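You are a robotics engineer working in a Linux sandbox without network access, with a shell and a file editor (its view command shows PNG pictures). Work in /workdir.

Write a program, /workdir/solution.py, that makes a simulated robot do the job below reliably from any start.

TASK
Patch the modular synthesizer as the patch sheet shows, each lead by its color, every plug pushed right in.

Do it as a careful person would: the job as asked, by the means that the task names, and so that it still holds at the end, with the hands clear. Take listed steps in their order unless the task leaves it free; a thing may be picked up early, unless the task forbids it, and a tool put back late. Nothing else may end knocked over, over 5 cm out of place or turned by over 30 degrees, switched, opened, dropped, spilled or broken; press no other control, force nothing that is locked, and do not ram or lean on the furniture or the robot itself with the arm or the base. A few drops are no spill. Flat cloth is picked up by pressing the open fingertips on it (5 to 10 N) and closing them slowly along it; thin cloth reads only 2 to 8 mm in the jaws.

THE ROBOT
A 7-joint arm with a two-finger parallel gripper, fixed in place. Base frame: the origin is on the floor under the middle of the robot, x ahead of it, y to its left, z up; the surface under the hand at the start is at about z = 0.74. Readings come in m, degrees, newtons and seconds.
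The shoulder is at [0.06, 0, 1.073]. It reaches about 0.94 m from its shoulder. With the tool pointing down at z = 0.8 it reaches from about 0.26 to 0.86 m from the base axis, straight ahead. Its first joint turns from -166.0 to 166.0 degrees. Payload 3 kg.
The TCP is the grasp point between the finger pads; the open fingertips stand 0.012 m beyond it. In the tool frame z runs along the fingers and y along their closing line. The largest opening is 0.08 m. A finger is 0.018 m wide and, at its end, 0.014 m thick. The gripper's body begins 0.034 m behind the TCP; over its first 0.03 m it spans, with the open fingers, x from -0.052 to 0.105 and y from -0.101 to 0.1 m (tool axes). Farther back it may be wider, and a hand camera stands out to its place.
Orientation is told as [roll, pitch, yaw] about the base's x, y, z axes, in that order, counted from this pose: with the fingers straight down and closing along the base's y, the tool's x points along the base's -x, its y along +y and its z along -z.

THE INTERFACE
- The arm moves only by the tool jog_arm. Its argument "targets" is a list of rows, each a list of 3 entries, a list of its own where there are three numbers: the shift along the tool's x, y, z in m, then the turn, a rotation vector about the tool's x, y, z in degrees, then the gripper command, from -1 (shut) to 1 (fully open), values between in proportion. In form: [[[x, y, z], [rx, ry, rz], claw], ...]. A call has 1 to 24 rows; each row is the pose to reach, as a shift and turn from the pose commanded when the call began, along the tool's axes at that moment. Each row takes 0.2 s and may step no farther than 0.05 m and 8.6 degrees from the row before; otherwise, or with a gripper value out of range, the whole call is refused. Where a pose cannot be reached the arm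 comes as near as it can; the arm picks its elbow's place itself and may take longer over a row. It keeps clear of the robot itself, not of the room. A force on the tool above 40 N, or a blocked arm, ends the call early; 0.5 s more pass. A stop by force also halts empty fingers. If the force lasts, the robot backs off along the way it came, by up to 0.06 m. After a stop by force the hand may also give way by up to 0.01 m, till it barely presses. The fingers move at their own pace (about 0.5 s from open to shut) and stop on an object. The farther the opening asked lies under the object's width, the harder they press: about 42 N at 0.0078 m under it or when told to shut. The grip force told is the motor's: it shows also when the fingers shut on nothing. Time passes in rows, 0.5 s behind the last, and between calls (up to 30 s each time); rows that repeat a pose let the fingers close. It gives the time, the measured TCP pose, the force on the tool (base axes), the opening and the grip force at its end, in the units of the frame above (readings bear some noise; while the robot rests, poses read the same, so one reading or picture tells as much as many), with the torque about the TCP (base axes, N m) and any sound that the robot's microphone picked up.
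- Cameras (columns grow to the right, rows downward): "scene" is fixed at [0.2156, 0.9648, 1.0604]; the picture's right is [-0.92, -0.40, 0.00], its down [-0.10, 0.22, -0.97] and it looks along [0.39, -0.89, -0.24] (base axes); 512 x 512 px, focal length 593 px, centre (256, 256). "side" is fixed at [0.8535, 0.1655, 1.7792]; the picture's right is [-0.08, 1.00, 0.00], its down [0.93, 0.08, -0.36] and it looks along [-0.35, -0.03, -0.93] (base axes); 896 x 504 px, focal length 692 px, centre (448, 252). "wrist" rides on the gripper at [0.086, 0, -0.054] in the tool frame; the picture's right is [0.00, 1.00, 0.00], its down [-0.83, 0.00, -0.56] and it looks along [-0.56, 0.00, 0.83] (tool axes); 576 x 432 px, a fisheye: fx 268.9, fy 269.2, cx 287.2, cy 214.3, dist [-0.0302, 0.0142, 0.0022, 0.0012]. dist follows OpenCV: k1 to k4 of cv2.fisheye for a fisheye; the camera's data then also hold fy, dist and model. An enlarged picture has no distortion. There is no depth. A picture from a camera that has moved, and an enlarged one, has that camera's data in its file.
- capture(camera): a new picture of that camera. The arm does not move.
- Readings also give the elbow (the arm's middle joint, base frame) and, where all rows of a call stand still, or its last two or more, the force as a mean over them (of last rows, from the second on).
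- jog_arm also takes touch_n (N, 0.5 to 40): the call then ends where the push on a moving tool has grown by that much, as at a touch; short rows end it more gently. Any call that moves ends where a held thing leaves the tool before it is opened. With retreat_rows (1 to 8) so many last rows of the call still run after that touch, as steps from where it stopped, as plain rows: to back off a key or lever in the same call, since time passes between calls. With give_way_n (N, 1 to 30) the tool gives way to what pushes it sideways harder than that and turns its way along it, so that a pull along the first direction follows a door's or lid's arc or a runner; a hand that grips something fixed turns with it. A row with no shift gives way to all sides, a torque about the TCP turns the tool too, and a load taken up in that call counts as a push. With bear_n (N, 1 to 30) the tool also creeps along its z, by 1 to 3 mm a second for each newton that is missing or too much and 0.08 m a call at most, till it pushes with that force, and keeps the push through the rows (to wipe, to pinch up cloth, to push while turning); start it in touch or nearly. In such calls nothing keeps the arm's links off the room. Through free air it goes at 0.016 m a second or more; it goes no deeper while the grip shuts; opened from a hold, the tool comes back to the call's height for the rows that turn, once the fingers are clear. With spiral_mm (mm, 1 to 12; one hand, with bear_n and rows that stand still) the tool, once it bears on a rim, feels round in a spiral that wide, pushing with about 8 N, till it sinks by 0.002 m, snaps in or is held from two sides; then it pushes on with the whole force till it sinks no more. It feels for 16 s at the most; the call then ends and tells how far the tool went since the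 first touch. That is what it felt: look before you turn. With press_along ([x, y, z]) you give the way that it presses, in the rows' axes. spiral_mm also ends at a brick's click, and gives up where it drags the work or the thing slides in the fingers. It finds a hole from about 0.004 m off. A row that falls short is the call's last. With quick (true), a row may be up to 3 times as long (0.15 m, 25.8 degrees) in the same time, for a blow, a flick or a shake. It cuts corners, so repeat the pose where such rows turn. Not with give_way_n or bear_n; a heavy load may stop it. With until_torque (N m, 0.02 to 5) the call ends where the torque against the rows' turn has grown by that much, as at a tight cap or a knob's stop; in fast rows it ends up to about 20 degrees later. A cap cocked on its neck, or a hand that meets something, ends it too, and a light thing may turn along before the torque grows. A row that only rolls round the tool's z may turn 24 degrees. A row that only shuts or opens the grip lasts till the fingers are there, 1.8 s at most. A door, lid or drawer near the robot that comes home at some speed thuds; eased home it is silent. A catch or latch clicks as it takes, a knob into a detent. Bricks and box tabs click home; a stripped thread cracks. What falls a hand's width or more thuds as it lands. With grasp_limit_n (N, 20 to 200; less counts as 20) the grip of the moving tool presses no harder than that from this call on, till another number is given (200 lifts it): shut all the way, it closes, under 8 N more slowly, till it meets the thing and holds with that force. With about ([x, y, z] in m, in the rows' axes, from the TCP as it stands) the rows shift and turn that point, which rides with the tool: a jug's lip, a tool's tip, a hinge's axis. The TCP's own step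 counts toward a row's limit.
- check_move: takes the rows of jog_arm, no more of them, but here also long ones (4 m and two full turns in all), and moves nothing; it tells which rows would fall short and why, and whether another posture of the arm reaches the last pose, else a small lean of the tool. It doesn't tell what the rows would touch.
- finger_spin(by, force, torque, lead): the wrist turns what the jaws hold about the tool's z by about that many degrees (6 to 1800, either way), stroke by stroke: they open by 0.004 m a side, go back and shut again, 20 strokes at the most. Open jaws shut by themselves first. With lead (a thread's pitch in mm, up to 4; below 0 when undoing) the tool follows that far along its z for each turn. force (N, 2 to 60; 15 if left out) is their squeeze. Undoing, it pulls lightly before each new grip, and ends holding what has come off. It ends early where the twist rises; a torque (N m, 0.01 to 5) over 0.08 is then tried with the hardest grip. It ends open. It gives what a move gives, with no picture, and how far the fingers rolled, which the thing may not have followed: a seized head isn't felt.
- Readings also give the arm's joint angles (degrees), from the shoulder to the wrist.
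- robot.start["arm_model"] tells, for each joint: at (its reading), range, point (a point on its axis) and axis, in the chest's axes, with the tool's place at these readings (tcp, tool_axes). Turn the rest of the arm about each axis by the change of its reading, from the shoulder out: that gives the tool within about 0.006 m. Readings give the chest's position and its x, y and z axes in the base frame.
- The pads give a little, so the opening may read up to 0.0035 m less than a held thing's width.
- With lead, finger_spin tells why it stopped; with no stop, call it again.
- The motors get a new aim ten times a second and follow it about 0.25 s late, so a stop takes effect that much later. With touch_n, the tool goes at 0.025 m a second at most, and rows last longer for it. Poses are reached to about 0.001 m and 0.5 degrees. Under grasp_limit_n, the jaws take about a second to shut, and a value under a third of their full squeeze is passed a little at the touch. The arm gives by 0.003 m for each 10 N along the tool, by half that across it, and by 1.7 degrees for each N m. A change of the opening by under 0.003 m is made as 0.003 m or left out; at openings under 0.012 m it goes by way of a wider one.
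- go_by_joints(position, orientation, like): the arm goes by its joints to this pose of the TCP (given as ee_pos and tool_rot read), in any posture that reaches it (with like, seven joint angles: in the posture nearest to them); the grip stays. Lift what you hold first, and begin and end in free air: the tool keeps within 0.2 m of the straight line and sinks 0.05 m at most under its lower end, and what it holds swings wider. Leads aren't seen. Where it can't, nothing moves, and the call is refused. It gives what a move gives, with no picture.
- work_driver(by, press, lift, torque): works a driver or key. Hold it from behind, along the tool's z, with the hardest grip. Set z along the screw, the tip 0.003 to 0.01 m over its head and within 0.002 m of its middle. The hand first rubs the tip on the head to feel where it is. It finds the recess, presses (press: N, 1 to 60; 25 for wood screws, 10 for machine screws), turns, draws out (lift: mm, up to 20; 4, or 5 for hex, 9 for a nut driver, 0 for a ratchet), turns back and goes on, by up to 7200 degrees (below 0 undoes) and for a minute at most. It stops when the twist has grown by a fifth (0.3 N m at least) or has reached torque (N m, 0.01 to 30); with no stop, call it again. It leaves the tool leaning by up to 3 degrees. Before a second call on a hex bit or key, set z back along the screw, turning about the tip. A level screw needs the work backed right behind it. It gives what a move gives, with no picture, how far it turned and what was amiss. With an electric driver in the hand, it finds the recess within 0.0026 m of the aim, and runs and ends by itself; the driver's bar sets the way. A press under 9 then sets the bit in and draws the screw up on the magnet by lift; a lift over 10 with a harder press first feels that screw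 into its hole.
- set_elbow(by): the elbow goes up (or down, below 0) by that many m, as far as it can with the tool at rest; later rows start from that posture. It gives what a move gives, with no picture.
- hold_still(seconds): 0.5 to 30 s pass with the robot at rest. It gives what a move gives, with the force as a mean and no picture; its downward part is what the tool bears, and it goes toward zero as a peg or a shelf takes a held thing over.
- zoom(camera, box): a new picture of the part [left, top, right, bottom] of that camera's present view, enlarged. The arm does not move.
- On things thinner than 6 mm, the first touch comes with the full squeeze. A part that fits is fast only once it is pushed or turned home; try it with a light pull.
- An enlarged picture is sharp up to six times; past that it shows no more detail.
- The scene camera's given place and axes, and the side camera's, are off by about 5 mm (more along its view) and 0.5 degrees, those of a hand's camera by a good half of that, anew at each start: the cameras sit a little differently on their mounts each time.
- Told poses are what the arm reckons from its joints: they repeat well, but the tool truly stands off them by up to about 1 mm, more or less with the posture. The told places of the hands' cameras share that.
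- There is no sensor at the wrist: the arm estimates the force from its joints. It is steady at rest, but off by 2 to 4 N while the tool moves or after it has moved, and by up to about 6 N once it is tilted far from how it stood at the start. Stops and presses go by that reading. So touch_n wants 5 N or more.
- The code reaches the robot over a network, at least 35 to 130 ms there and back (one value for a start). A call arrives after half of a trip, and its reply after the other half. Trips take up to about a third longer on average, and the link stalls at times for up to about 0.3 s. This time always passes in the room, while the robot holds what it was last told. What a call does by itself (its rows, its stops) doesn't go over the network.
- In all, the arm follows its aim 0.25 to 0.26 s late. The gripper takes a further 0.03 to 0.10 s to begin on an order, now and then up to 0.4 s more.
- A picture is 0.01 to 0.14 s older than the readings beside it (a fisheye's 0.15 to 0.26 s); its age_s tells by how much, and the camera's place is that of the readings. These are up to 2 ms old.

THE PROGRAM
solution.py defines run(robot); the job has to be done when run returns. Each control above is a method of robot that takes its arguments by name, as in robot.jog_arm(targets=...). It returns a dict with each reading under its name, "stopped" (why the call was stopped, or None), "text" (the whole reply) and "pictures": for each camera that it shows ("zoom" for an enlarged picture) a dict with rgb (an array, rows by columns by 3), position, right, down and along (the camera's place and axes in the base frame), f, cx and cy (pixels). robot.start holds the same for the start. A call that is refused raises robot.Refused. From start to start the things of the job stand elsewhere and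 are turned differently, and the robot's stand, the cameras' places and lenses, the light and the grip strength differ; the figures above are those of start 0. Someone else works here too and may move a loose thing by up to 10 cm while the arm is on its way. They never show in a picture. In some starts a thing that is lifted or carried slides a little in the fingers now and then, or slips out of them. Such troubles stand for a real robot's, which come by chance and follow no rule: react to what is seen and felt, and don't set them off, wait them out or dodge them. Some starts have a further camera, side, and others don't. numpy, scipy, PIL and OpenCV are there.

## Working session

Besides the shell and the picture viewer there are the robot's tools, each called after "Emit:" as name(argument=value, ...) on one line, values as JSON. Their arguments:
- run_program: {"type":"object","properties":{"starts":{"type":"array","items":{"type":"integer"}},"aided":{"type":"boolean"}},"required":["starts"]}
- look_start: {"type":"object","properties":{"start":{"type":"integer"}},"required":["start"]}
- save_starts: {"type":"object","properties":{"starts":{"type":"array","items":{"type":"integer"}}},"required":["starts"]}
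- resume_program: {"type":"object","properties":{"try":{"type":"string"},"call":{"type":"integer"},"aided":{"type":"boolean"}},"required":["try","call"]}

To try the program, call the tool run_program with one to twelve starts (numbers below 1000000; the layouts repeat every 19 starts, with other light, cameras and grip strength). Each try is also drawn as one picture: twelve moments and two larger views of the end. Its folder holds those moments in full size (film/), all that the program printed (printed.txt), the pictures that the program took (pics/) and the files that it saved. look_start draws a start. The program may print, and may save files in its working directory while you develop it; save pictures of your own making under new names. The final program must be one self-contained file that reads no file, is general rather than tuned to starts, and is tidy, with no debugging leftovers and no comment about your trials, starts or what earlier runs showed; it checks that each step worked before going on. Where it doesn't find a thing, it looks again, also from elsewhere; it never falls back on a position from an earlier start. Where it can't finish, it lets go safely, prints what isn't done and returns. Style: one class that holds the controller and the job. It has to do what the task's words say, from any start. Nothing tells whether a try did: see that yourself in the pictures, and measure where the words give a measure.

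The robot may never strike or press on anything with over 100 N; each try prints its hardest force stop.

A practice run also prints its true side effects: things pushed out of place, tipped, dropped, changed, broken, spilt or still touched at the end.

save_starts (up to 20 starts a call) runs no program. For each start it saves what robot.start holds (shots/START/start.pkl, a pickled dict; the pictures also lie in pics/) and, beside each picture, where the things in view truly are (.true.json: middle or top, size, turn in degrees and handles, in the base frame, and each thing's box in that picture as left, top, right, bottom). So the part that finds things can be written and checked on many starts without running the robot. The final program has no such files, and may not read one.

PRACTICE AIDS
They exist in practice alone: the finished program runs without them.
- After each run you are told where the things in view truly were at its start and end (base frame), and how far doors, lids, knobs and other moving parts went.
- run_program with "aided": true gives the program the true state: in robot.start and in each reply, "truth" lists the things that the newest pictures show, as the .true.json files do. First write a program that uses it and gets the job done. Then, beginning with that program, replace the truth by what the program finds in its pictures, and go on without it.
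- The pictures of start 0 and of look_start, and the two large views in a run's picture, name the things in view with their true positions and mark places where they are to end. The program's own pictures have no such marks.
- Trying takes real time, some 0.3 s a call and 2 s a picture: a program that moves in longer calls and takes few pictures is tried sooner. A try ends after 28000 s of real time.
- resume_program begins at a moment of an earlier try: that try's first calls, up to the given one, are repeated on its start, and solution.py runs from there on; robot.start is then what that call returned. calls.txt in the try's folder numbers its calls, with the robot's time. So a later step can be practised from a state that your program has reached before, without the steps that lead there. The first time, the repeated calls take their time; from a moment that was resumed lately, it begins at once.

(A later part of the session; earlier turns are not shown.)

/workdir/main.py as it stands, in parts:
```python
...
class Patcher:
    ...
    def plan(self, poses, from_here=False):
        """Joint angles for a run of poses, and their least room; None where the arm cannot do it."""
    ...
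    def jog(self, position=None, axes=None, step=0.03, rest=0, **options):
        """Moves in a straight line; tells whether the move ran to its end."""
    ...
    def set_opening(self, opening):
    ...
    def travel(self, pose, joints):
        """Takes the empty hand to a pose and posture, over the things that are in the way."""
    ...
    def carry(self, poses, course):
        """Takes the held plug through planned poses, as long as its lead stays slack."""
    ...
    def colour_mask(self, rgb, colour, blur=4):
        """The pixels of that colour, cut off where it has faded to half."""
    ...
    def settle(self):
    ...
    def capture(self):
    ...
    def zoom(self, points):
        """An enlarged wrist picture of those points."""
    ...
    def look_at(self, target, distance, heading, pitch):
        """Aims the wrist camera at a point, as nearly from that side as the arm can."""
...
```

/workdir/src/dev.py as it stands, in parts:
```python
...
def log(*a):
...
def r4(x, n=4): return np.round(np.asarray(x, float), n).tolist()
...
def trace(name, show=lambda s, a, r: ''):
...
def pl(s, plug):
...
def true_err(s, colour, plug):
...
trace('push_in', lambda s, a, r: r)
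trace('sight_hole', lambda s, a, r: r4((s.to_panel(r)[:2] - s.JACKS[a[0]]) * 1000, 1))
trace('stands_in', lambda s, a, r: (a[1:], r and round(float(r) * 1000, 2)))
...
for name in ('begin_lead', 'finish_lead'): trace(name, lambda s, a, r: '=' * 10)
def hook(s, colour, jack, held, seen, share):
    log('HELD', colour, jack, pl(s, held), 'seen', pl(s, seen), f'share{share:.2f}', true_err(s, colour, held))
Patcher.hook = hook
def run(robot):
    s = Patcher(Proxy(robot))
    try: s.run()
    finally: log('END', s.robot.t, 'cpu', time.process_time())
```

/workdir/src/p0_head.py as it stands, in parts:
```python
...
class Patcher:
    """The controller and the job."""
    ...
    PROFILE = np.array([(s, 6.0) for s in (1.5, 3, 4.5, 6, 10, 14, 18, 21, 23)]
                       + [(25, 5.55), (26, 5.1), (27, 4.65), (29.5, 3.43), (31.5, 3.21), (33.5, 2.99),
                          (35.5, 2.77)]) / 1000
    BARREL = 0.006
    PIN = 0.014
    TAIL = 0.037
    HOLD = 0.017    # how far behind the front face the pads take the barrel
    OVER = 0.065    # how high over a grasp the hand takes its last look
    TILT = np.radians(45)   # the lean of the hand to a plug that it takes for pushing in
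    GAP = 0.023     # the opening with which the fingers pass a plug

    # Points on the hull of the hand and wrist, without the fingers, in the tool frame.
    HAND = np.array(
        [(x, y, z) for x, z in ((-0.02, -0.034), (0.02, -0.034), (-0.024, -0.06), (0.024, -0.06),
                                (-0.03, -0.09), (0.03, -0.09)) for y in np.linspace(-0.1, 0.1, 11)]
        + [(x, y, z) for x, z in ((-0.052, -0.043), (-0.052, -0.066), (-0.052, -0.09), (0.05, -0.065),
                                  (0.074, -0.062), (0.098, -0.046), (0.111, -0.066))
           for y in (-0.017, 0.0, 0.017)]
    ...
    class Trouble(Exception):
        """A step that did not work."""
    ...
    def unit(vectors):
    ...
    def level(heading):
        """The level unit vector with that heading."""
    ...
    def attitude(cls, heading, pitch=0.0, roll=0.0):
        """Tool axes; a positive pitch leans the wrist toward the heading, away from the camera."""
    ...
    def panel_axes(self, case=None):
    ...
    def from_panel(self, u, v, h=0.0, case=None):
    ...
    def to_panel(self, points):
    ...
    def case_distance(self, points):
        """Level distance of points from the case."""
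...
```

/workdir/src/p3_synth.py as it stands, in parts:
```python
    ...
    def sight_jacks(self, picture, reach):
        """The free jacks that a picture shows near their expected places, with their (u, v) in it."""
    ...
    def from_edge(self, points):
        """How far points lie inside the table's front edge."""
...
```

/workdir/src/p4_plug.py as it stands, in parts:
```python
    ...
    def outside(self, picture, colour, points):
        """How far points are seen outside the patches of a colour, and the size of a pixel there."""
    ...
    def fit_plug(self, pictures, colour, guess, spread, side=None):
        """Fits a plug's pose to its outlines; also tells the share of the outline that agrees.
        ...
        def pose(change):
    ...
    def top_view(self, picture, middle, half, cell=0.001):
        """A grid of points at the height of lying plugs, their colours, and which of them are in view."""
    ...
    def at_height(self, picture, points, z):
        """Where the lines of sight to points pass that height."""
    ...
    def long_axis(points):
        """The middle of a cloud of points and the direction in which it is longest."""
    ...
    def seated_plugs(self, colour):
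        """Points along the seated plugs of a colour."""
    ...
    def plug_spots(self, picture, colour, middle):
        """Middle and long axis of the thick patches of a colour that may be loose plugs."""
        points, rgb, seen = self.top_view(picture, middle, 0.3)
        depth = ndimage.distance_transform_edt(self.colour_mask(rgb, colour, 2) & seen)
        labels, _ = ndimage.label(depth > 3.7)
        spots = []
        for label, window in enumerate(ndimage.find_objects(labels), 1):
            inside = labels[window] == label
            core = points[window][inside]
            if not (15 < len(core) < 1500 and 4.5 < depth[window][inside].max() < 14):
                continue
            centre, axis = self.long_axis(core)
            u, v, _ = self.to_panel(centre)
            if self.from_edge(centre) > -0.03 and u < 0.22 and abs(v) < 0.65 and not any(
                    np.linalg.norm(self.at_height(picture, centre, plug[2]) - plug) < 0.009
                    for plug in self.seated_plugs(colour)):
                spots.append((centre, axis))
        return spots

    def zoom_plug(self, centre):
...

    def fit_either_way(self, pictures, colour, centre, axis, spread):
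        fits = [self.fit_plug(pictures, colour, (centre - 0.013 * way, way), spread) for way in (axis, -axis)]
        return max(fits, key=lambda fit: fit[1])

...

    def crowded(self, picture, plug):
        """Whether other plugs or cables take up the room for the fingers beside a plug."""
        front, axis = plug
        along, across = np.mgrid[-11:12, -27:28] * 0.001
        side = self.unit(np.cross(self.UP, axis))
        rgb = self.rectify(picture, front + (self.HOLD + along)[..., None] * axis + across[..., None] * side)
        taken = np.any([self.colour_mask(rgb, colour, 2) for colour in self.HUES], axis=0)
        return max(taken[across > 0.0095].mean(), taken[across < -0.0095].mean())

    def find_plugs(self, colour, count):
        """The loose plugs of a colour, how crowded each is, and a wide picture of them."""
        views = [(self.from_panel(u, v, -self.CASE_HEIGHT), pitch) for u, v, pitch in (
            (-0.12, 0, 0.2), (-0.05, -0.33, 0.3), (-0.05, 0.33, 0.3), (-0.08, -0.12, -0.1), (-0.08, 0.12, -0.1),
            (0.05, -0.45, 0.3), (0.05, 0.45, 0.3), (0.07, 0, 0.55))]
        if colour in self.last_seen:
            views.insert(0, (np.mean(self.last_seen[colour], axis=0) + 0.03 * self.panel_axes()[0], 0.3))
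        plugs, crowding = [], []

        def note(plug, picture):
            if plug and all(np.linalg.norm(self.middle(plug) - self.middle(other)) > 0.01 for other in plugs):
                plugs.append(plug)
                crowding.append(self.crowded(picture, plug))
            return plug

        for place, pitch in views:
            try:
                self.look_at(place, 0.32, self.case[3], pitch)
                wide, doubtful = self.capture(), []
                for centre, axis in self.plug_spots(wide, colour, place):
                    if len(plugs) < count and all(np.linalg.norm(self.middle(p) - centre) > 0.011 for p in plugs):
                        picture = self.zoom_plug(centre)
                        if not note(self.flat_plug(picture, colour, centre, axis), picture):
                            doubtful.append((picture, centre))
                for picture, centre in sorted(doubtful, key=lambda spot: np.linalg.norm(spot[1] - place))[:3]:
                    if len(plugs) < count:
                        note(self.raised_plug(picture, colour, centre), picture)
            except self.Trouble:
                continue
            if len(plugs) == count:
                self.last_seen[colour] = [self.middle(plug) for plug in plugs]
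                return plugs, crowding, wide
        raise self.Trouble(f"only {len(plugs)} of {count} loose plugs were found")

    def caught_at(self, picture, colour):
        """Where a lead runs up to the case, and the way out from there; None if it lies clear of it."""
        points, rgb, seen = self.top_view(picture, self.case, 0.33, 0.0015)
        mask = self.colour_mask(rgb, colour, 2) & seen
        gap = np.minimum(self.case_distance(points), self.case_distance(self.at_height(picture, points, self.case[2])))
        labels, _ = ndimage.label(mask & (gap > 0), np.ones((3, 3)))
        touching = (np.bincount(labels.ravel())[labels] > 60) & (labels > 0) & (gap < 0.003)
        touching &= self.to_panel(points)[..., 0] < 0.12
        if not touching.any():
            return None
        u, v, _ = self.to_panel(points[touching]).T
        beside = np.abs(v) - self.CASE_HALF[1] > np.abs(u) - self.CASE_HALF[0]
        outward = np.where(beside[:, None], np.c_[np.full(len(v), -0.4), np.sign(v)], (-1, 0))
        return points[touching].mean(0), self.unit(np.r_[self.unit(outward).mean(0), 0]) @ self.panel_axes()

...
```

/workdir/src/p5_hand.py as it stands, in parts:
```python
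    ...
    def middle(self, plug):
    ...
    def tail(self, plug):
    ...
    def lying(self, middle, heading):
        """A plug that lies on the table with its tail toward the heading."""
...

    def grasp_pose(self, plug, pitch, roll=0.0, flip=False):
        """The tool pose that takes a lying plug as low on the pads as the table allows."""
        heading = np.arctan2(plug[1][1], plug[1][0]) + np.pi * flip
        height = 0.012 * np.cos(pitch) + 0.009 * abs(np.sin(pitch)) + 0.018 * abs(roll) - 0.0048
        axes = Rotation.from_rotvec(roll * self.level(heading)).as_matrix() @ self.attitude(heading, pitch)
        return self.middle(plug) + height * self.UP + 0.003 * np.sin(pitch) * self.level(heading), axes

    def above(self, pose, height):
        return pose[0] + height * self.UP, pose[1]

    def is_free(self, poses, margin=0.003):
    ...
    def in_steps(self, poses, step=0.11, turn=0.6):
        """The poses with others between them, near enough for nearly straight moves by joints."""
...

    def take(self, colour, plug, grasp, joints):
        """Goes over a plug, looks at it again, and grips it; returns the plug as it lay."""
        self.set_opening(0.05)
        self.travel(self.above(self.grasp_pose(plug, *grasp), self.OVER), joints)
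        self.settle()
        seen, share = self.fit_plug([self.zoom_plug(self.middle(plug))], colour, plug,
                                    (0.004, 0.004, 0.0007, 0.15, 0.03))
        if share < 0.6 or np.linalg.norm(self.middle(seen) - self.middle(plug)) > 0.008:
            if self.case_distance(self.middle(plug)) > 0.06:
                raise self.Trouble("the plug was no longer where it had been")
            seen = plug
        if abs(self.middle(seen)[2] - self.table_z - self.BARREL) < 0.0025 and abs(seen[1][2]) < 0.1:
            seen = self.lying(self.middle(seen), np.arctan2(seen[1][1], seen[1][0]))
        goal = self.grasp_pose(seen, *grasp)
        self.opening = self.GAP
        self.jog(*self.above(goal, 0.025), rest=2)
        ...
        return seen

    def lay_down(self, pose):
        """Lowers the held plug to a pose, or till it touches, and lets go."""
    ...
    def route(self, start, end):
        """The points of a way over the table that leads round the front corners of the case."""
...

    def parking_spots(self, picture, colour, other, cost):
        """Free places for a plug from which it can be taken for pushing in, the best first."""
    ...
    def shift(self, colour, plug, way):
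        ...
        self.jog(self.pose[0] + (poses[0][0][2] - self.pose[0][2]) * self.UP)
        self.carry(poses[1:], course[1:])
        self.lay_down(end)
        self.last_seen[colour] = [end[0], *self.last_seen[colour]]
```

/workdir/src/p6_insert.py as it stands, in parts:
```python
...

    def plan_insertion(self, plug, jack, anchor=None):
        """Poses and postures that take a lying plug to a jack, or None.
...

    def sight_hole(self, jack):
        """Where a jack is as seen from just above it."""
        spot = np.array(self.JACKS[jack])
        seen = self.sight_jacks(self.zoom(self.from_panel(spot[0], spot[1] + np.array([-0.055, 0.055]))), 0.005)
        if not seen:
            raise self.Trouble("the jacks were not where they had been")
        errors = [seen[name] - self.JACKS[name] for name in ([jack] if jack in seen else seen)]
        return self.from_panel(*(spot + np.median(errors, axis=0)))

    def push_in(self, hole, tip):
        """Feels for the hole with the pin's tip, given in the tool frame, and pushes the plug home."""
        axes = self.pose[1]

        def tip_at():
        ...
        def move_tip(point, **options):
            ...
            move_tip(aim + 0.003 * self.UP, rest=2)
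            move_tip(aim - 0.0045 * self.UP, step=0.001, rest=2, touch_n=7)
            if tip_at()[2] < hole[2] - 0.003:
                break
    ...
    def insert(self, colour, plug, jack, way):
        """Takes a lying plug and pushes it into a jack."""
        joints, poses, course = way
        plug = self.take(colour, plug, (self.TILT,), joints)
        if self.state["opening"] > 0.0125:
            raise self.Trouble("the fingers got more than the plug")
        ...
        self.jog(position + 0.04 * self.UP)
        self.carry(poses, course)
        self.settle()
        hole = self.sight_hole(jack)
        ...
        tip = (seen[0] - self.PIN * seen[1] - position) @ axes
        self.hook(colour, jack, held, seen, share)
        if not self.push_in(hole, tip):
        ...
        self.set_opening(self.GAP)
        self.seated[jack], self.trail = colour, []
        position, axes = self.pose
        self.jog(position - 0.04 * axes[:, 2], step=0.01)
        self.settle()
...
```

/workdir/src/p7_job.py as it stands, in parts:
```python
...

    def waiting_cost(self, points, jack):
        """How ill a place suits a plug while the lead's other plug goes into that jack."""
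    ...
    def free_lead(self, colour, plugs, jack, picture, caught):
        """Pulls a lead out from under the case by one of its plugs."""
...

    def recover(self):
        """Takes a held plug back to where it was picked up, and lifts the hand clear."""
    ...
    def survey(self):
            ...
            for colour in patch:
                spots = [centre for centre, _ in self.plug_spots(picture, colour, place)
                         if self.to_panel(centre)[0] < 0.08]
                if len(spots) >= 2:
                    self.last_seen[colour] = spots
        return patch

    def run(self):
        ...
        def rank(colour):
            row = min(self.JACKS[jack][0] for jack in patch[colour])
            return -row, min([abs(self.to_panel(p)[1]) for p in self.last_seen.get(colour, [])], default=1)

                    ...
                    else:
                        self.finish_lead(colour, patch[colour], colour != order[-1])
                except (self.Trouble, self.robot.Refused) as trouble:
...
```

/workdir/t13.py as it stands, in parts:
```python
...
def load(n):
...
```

View /workdir/view/m.png

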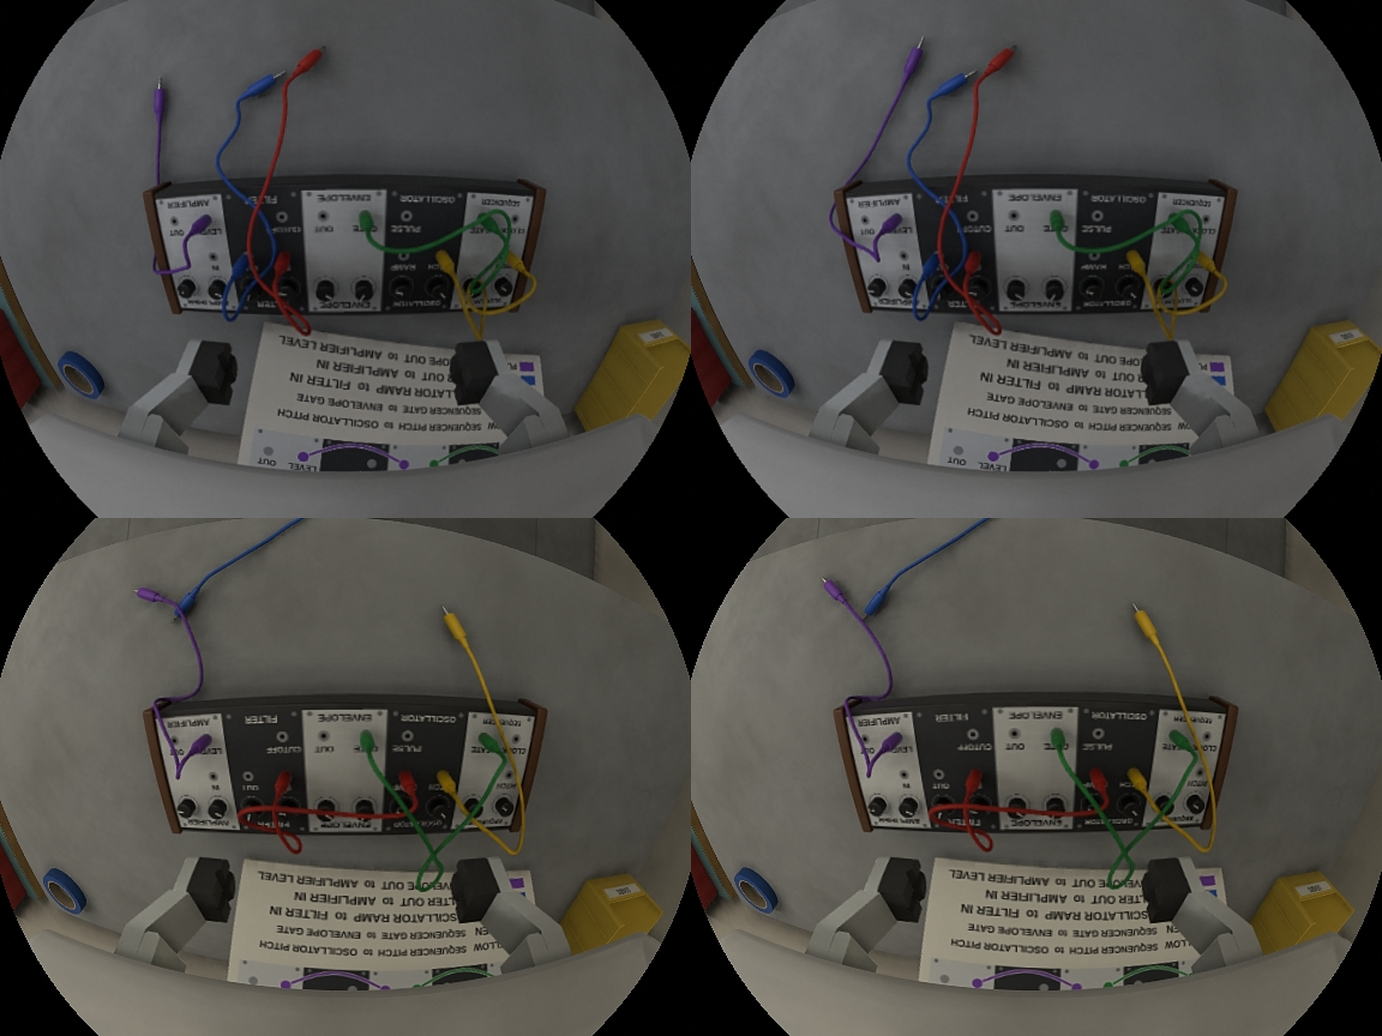

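```bash
cd /workdir/src; python3 - <<'EOF'
def sub(f, a, b):
    s=open(f).read(); assert s.count(a)==1,(f,a,s.count(a)); open(f,'w').write(s.replace(a,b))
def cut(f, a, b, new):
    s=open(f).read(); i=s.index(a); j=s.index(b,i) if b else len(s); open(f,'w').write(s[:i]+new+s[j:])
cut('p4_plug.py', "    def fit_either_way(", "    def crowded(", '''    def fit_either_way(self, pictures, colour, centre, axis):
        fits = [self.fit_plug(pictures, colour, (centre - 0.013 * way, way), (0.005, 0.005, 0.005, 0.4, 0.4))
                for way in (axis, -axis)]
        return max(fits, key=lambda fit: fit[1])

    def measure_plug(self, picture, colour, centre):
        """The plug that a thick patch shows, however it lies, found by looking from two more sides."""
        aim = self.at_height(picture, centre, self.table_z + 0.025)
        pictures = [picture]
        for turn in (0.7, -0.7):
            self.look_at(aim, 0.24, self.case[3] + turn, 0.05)
            pictures.append(self.zoom(aim + 0.05 * np.r_[np.eye(3), -np.eye(3)]))
        x, y, z = np.mgrid[-0.021:0.021:0.0015, -0.021:0.021:0.0015, 0.002:0.1:0.0015]
        points = self.at_height(picture, centre, self.table_z + z[..., None]) + np.stack([x, y, 0 * z], -1)
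        gaps = np.sort([self.outside(view, colour, points)[0] for view in pictures], axis=0)
        loose = np.min([np.linalg.norm(points - p, axis=-1) for p in self.seated_plugs(colour)] or [1], 0) > 0.012
        fits = [(None, 0.0)]
        for gap in gaps[-1], gaps[-2]:      # one of the views may be hidden
            labels, count = ndimage.label((gap < -0.0037) & loose)
            for label in range(1, count + 1):
                core = points[labels == label]
                views = [view for view in pictures if self.outside(view, colour, core)[0].mean() < -0.002]
                if len(core) > 20 and len(views) > 1 and np.hypot(x, y)[labels == label].min() < 0.005:
                    fits.append(self.fit_either_way(views, colour, *self.long_axis(core)))
            plug, share = max(fits, key=lambda fit: fit[1])
            if share > 0.7:
                return plug
        return None

''')
cut('p4_plug.py', "    def find_plugs(", "    def caught_at(", '''    def find_plugs(self, colour, count):
        """One or more loose plugs of a colour, how crowded each is, and a wide picture of them."""
        views = [(self.from_panel(u, v, -self.CASE_HEIGHT), pitch) for u, v, pitch in (
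            (-0.12, 0, 0.2), (-0.05, -0.33, 0.3), (-0.05, 0.33, 0.3), (-0.08, -0.12, -0.1), (-0.08, 0.12, -0.1),
            (0.05, -0.45, 0.3), (0.05, 0.45, 0.3), (0.07, 0, 0.55))]
        if colour in self.last_seen:
            views.insert(0, (self.last_seen[colour] + 0.02 * self.panel_axes()[0], 0.25))
        for place, pitch in views:
            plugs, crowding = [], []
            try:
                self.look_at(place, 0.32, self.case[3], pitch)
                wide = self.capture()
                spots = sorted(self.plug_spots(wide, colour, place), key=lambda spot: np.linalg.norm(spot - place))
                for spot, picture in [(spot, self.zoom_plug(spot)) for spot in spots[:count + 1]]:
                    plug = len(plugs) < count and self.measure_plug(picture, colour, spot)
                    if plug and all(np.linalg.norm(self.middle(plug) - self.middle(p)) > 0.01 for p in plugs):
                        plugs.append(plug)
                        crowding.append(self.crowded(picture, plug))
            except self.Trouble:
                pass
            if plugs:
                self.last_seen[colour] = np.mean([self.middle(plug) for plug in plugs], axis=0)
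                return plugs, crowding, wide
        raise self.Trouble("no loose plug was found")

''')
sub('p4_plug.py', '"""Middle and long axis of the thick patches', '"""The middles of the thick patches')
sub('p4_plug.py', "            centre, axis = self.long_axis(core)\n", "            centre = core.mean(0)\n")
sub('p4_plug.py', "spots.append((centre, axis))", "spots.append(centre)")

cut('p5_hand.py', "    def grasp_pose(", "    def above(", '''    def grasp_pose(self, plug, lean, roll=0.0, flip=False):
        """The tool pose that takes a plug as low on the pads as a table under it would allow."""
        heading = np.arctan2(plug[1][1], plug[1][0])
        tilt = Rotation.from_rotvec(np.arcsin(plug[1][2]) * self.level(heading - np.pi / 2)).as_matrix()
        heading += np.pi * flip
        height = 0.012 * np.cos(lean) + 0.009 * abs(np.sin(lean)) + 0.018 * abs(roll) - 0.0048
        axes = Rotation.from_rotvec(roll * self.level(heading)).as_matrix() @ self.attitude(heading, lean)
        return self.middle(plug) + tilt @ (height * self.UP + 0.003 * np.sin(lean) * self.level(heading)), tilt @ axes

''')
cut('p5_hand.py', "    def take(", "    def lay_down(", '''    def look_again(self, colour, plug, spread):
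        """The plug's pose as the camera sees it now, or None if it is not near there."""
        picture = self.zoom(plug[0] + np.outer((-0.022, 0.048), plug[1]))
        seen, share = self.fit_plug([picture], colour, plug, spread)
        self.hook(colour, picture, plug, seen, share)
        if share < 0.6 or np.linalg.norm(self.middle(seen) - self.middle(plug)) > 0.012:
            return None
        if abs(self.middle(seen)[2] - self.table_z - self.BARREL) < 0.002 and abs(seen[1][2]) < 0.07:
            return self.lying(self.middle(seen), np.arctan2(seen[1][1], seen[1][0]))
        return seen

    def take(self, colour, plug, grasp, joints):
        """Goes over a plug, looks at it again, and grips it; returns the plug as it lay."""
        self.set_opening(0.05)
        self.travel(self.above(self.grasp_pose(plug, *grasp), self.OVER), joints)
        self.settle()
        seen = self.look_again(colour, plug, (0.004, 0.004, 0.0003, 0.15, 0.01))
        if not seen and self.case_distance(self.middle(plug)) > 0.06:
            raise self.Trouble("the plug was no longer where it had been")
        plug = seen or plug
        goal = self.grasp_pose(plug, *grasp)
        self.opening = self.GAP
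        self.jog(*self.above(goal, 0.025), rest=2)
        self.jog(*goal, step=0.003, rest=2, touch_n=8)
        if np.linalg.norm(self.pose[0] - goal[0]) > 0.004:
            raise self.Trouble("something was under the fingers")
        plug = self.look_again(colour, plug, (0.004, 0.002, 0.0003, 0.1, 0.01)) or plug
        goal = self.grasp_pose(plug, *grasp)
        if np.linalg.norm(self.pose[0] - goal[0]) > 0.002:
            self.jog(*goal, step=0.003, rest=2, touch_n=8)
        self.set_opening(0.0)
        self.trail = [(self.pose, self.joints)]
        if not 0.008 < self.state["opening"] < 0.018:
            raise self.Trouble("the fingers did not get the plug")
        return plug

''')
cut('p5_hand.py', "    def parking_spots(", None, '''    def parking_spots(self, picture, colour, near, other):
        """Free places for a plug from which it can be taken for pushing in, the nearest first."""
        points, rgb, seen = self.top_view(picture, self.from_panel(-0.1, 0), 0.6, 0.002)
        taken = np.any([self.colour_mask(rgb, each, 1) for each in self.HUES if each != colour], axis=0)
        room = ndimage.distance_transform_edt(~(taken & seen & (self.case_distance(points) > 0.005))) * 0.002
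        points, room = points[::3, ::3].reshape(-1, 3), room[::3, ::3].ravel()
        costs = (np.linalg.norm(points - near, axis=1) + 5 * np.maximum(0, 0.04 - room)
                 + 3 * np.maximum(0, 0.06 - self.from_edge(points))
                 + 5 * np.maximum(0, 0.125 - self.case_distance(points))
                 + 5 * np.maximum(0, 0.06 - np.linalg.norm(points - other, axis=1))
                 + 2 * np.maximum(0, self.to_panel(points)[:, 0] + 0.06))
        spots = []
        for point in points[np.argsort(costs)[:1500]]:
            if len(spots) < 5 and self.from_edge(point) > 0.015 and all(
                    np.linalg.norm(point - spot) > 0.04 for spot in spots):
                spots.append(point)
        return [self.lying(spot, self.case[3]) for spot in spots]

    def plan_shift(self, plug, spot, pull=None):
        """A grasp and a way that take a plug to a spot, first pulling it by a given shift; or None."""
        for roll, lean, flip in itertools.product((0, 0.14, -0.14), (0, 0.35, -0.3, 0.7, 1.1), (False, True)):
            start = self.grasp_pose(plug, lean, roll, flip)
            end = self.above(self.grasp_pose(spot, min(lean, 0.75), roll, flip), 0.028 * np.sin(max(0, lean - 0.75)))
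            if not self.is_free([start, end]):
                continue
            poses = [self.above(start, 0.04)] if pull is None else self.in_steps(
                [self.above(start, 0.012), (start[0] + pull, start[1])], 0.06)
            way = self.route(poses[-1][0], np.r_[end[0][:2], max(start[0][2], end[0][2]) + 0.04])
            poses += self.in_steps([(point, start[1]) for point in way[:-1]] + [(way[-1], end[1])])[1:]
            if self.is_free(poses):
                course, room = self.plan([self.above(start, self.OVER), start, *poses, end])
                if room > (0.1 if pull is None else 0.2):
                    return (lean, roll, flip), course[0], poses, course[2:-1], end
        return None

    def shift(self, colour, plug, spots, pull=None):
        """Carries a plug to the first of the spots to which there is a way; tells whether there was one."""
        way = next(filter(None, (self.plan_shift(plug, spot, pull) for spot in spots)), None)
        if way:
            grasp, joints, poses, course, end = way
            self.take(colour, plug, grasp, joints)
            self.jog(self.pose[0] + (poses[0][0][2] - self.pose[0][2]) * self.UP)
            self.carry(poses[1:], course[1:])
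            self.lay_down(end)
            self.last_seen[colour] = (self.middle(plug) + 2 * end[0]) / 3
        return bool(way)

''')
cut('p6_insert.py', "    def plan_insertion(", "    def sight_hole(", '''    def first_way(self, grasp, lean, jack, side):
        """The way for a lead's first plug: it lifts the lead and lands the other plug before the case."""
        height = self.table_z + self.HANG
        over = np.r_[self.from_panel(-0.215, self.JACKS[jack][1] + 0.03 * side)[:2], height]
        points = self.route(np.r_[grasp[0][:2], height], over)
        axes = self.attitude(self.case[3], lean)
        return [self.above(grasp, 0.04), (points[0], grasp[1])] + [(point, axes) for point in points[1:]]

    def second_way(self, grasp, axes, jack, first):
        """The way for a lead's second plug: up and back, so that the loop comes to lie behind the jacks."""
        u, v = self.JACKS[jack]
        between = (v + self.JACKS[first][1]) / 2
        back = max(b for b in (0.0, 0.03, 0.06) if b == 0 or self.is_free(
            [(self.from_panel(b, between, 0.11), axes)], 0.05))
        return [self.above(grasp, 0.04), self.above(grasp, 0.1), (self.from_panel(u, between, 0.18), axes),
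                (self.from_panel(u + back, between, 0.13), axes)]

    def plan_insertion(self, plug, jack, first=None, side=0):
        """A grasp and a way that take a plug to a jack, or None; first is the jack with the other plug."""
        best = (0.06, None)
        for lean, turn in itertools.product((0.66, 0.78), (0.0, 0.3, -0.3, 0.6, -0.6)):
            grasp = self.grasp_pose(plug, lean)
            tip = (plug[0] - self.PIN * plug[1] - grasp[0]) @ grasp[1]
            axes = self.attitude(self.case[3] + turn, lean - np.pi / 2)
            home = (self.from_panel(*self.JACKS[jack], -self.PIN) - axes @ tip, axes)
            if best[0] > 0.17 or not self.is_free([grasp]) or not self.is_free([home], 0.0):
                continue
            way = self.second_way(grasp, axes, jack, first) if first else self.first_way(grasp, lean, jack, side)
            poses = self.in_steps(way + [self.above(home, self.PIN + 0.035)])
            course, room = self.plan([home, *poses[::-1], grasp, self.above(grasp, self.OVER)])
            if room - 0.05 * abs(turn) > best[0] and self.is_free(poses):
                best = (room - 0.05 * abs(turn), ((lean,), course[-1], poses, course[-3:0:-1]))
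        return best[1]

''')
cut('p6_insert.py', "    def sight_hole(", "    def push_in(", '''    def sight_hole(self, jack):
        """Where a jack is as seen from just above it; only errors across the line of sight show."""
        hole = self.from_panel(*self.JACKS[jack])
        picture = self.zoom(hole + np.outer((-0.055, 0.055), self.panel_axes()[1]))
        seen = self.sight_jacks(picture, 0.006)
        if not seen:
            raise self.Trouble("the jacks were not where they had been")
        error = np.r_[np.median([seen[name] - self.JACKS[name] for name in seen], axis=0), 0] @ self.panel_axes()
        sight = self.unit(hole - picture["position"])
        return hole + error - (error @ sight) * sight

''')
sub('p6_insert.py', """            move_tip(aim - 0.0045 * self.UP, step=0.001, rest=2, touch_n=7)
            if tip_at()[2] < hole[2] - 0.003:""", """            move_tip(aim - 0.007 * self.UP, step=0.001, rest=2, touch_n=7)
            if tip_at()[2] < hole[2] - 0.0025:""")
sub('p6_insert.py', """        joints, poses, course = way
        plug = self.take(colour, plug, (self.TILT,), joints)
""", """        grasp, joints, poses, course = way
        plug = self.take(colour, plug, grasp, joints)
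""")
sub('p6_insert.py', "        self.carry(poses, course)\n", "        self.carry(poses[1:], course[1:])\n")
sub('p6_insert.py', "self.hook(colour, jack, held, seen, share)", "self.hook(colour, picture, held, seen, share)")
sub('p6_insert.py', """        self.seated[jack], self.trail = colour, []
""", """        self.seated[jack], self.trail = colour, []
        self.last_seen[colour] = self.from_panel(-0.14, self.JACKS[jack][1], -self.CASE_HEIGHT)
""")
cut('p7_job.py', "    def waiting_cost(", "    def recover(", '''    def free_lead(self, colour, plugs, picture, caught):
        """Pulls a lead out from under the case by one of its plugs."""
        pinch, outward = caught
        plugs = sorted(plugs, key=lambda plug: np.linalg.norm(self.tail(plug) - pinch))
        for plug, other in zip(plugs, plugs[::-1]):
            enough = 0.35 - min(np.linalg.norm(self.tail(other) - pinch), 0.15)
            for length, rise, turn in itertools.product((enough, 0.2), (0.1, 0.5), (0, 0.4, -0.4, 0.8, -0.8)):
                way = Rotation.from_rotvec(turn * self.UP).apply(outward) * np.cos(rise) + self.UP * np.sin(rise)
                pull = pinch + length * way - self.tail(plug)
                goal = self.grasp_pose(plug, 0.0)
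                if self.plan([(goal[0] + pull, goal[1])])[1] < 0.25:
                    continue
                spots = self.parking_spots(picture, colour, self.middle(plug) + pull * (1, 1, 0), self.middle(other))
                if self.shift(colour, plug, spots[:2], pull):
                    (self.free if length == enough or colour in self.pulled else self.pulled).add(colour)
                    return
        self.free.add(colour)

    def begin_lead(self, colour, jacks):
        """One step toward a lead's first plug: frees the lead, lays a plug ready or pushes it in."""
        plugs, crowding, picture = self.find_plugs(colour, 2)
        caught = colour not in self.free and self.caught_at(picture, colour)
        if caught:
            return self.free_lead(colour, plugs, picture, caught)
        self.free.add(colour)
        choices = sorted(zip(plugs, plugs[::-1], crowding), key=lambda choice: (
            choice[2] - min(self.case_distance(self.middle(choice[0])), 0.12)))
        jacks = sorted(jacks, key=lambda name: self.JACKS[name][1])
        for plug, other, crowded in choices:
            left = np.cross(plug[1], self.middle(other) - self.middle(plug))[2] >= 0
            jack = jacks[0 if left else 1]
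            way = crowded < 0.04 and self.plan_insertion(plug, jack, side=1 if left else -1)
            if way:
                return self.insert(colour, plug, jack, way)
        for plug, other, _ in choices:
            spots = self.parking_spots(picture, colour, self.middle(plug), self.middle(other))
            if self.shift(colour, plug, (spot for spot in spots if self.plan_insertion(spot, jacks[0]))):
                return None
        raise self.Trouble("no way was found to take a plug")

    def finish_lead(self, colour, jacks):
        """One step toward a lead's second plug: lays it ready or pushes it in."""
        jack, first = sorted(jacks, key=lambda name: name in self.seated)
        (plug,), (crowded,), picture = self.find_plugs(colour, 1)
        way = crowded < 0.04 and self.plan_insertion(plug, jack, first)
        if way:
            return self.insert(colour, plug, jack, way)
        anchor = self.from_panel(*self.JACKS[first], -self.CASE_HEIGHT)
        spots = self.parking_spots(picture, colour, anchor - 0.18 * self.panel_axes()[0], anchor)
        if not self.shift(colour, plug, spots):
            raise self.Trouble("no way was found to take the plug")
        return None

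''')
sub('p7_job.py', """                spots = [centre for centre, _ in self.plug_spots(picture, colour, place)
                         if self.to_panel(centre)[0] < 0.08]
                if len(spots) >= 2:
                    self.last_seen[colour] = spots
""", """                spots = [spot for spot in self.plug_spots(picture, colour, place) if self.to_panel(spot)[0] < 0.08]
                if len(spots) >= 2:
                    self.last_seen[colour] = np.median(spots, axis=0)
""")
sub('p7_job.py', "min([abs(self.to_panel(p)[1]) for p in self.last_seen.get(colour, [])], default=1)", "abs(self.to_panel(self.last_seen.get(colour, self.case[:3]))[1])")
sub('p7_job.py', "self.finish_lead(colour, patch[colour], colour != order[-1])", "self.finish_lead(colour, patch[colour])")
sub('p0_head.py', "    TILT = np.radians(45)   # the lean of the hand to a plug that it takes for pushing in\n", "    HANG = 0.31     # how high a plug has to be held for the rest of its lead to hang free\n")
s=open('dev.py').read()
a=s.index("def hook"); b=s.index("def run(")
s=s[:a]+'''DATA = []
def hook(s, colour, picture, guess, seen, share):
    log(' look' if s.opening else 'HELD', pl(s, seen), f'sh{share:.2f}', true_err(s, colour, seen))
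    if s.robot.truth:
        DATA.append(dict(colour=colour, picture={k: v for k, v in picture.items() if k != colour}, guess=guess, seen=seen, pose=s.pose, opening=s.opening, white=s.white, mount=s.mount, case=s.case,
                         truth=[t for t in s.robot.truth if t['name'] == colour + ' patch plug']))
        pickle.dump(DATA, open('looks.pkl', 'wb'))
Patcher.hook = hook
'''+s[b:]
s=s.replace("trace('sight_hole', lambda s, a, r: r4((s.to_panel(r)[:2] - s.JACKS[a[0]]) * 1000, 1))","trace('sight_hole', lambda s, a, r: (a[0], r4((s.to_panel(r) - np.r_[s.JACKS[a[0]], 0]) * 1000, 1)))")
open('dev.py','w').write(s)
open('x2.py','w').write('''
_glide = Patcher.glide
def glide(s, pose, joints):
    _glide(s, pose, joints)
    if len(s.seated) < 3 and len(s.seated) % 2 == 0:
        s.robot.capture(camera='scene')
        T = [t for t in s.robot.truth if 'plug' in t['name']]
        if not T: return
        held = min(T, key=lambda t: np.linalg.norm(t['centre'] - s.pose[0]))
        log('  tcp', np.round(s.to_panel(s.pose[0]) * 1000).astype(int), [(np.round(s.to_panel(np.array(t['centre'])) * 1000).astype(int).tolist(), 90 - t.get('tilt', 0)) for t in T if t['name'] == held['name'] and t is not held])
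Patcher.glide = glide
''')
EOF
cd ..; ./mk.sh x2.py; cat > t14.py <<'EOF'
from t13 import *
for n in (0,2,3,4,5,7,9,11,12,14,16):
    s,d=load(n)
    out=[]
    t=time.time()
    for jack in ("SEQUENCER PITCH","SEQUENCER GATE","OSCILLATOR PITCH","ENVELOPE GATE","FILTER IN","AMPLIFIER IN","AMPLIFIER LEVEL"):
        v=s.JACKS[jack][1]
        a=s.plan_insertion(s.lying(s.from_panel(-0.12,0.36),s.case[3]),jack,side=1);c=s.plan_insertion(s.lying(s.from_panel(-0.1,-0.4),s.case[3]),jack,side=1)
        ax=s.unit(np.array([0.9,0.2,0.35]))@s.panel_axes()
        b=s.plan_insertion((s.from_panel(-0.15,v,-0.034)-0.017*ax,ax),jack,'ENVELOPE OUT')
        out.append(f'{int(a is not None)}{int(c is not None)}{int(b is not None)}')
    print(n,round(np.hypot(*s.case[:2]),2),' '.join(out),round(time.time()-t,1))
EOF
python3 t14.py
```

```text
0 0.61 111 111 111 111 111 111 111 4.1
2 0.66 111 111 111 111 111 111 111 3.4
3 0.56 111 111 111 111 111 111 111 3.6
4 0.57 011 011 011 011 011 011 011 9.1
5 0.5 111 111 111 111 111 111 111 9.0
7 0.78 001 001 001 001 001 001 001 12.4
9 0.58 111 111 111 111 111 111 111 8.3
11 0.73 011 011 011 011 011 011 011 6.8
12 0.59 111 111 111 111 111 111 111 5.0
14 0.5 111 111 111 111 111 111 111 11.4
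16 0.54 111 111 111 111 111 111 111 10.6
```

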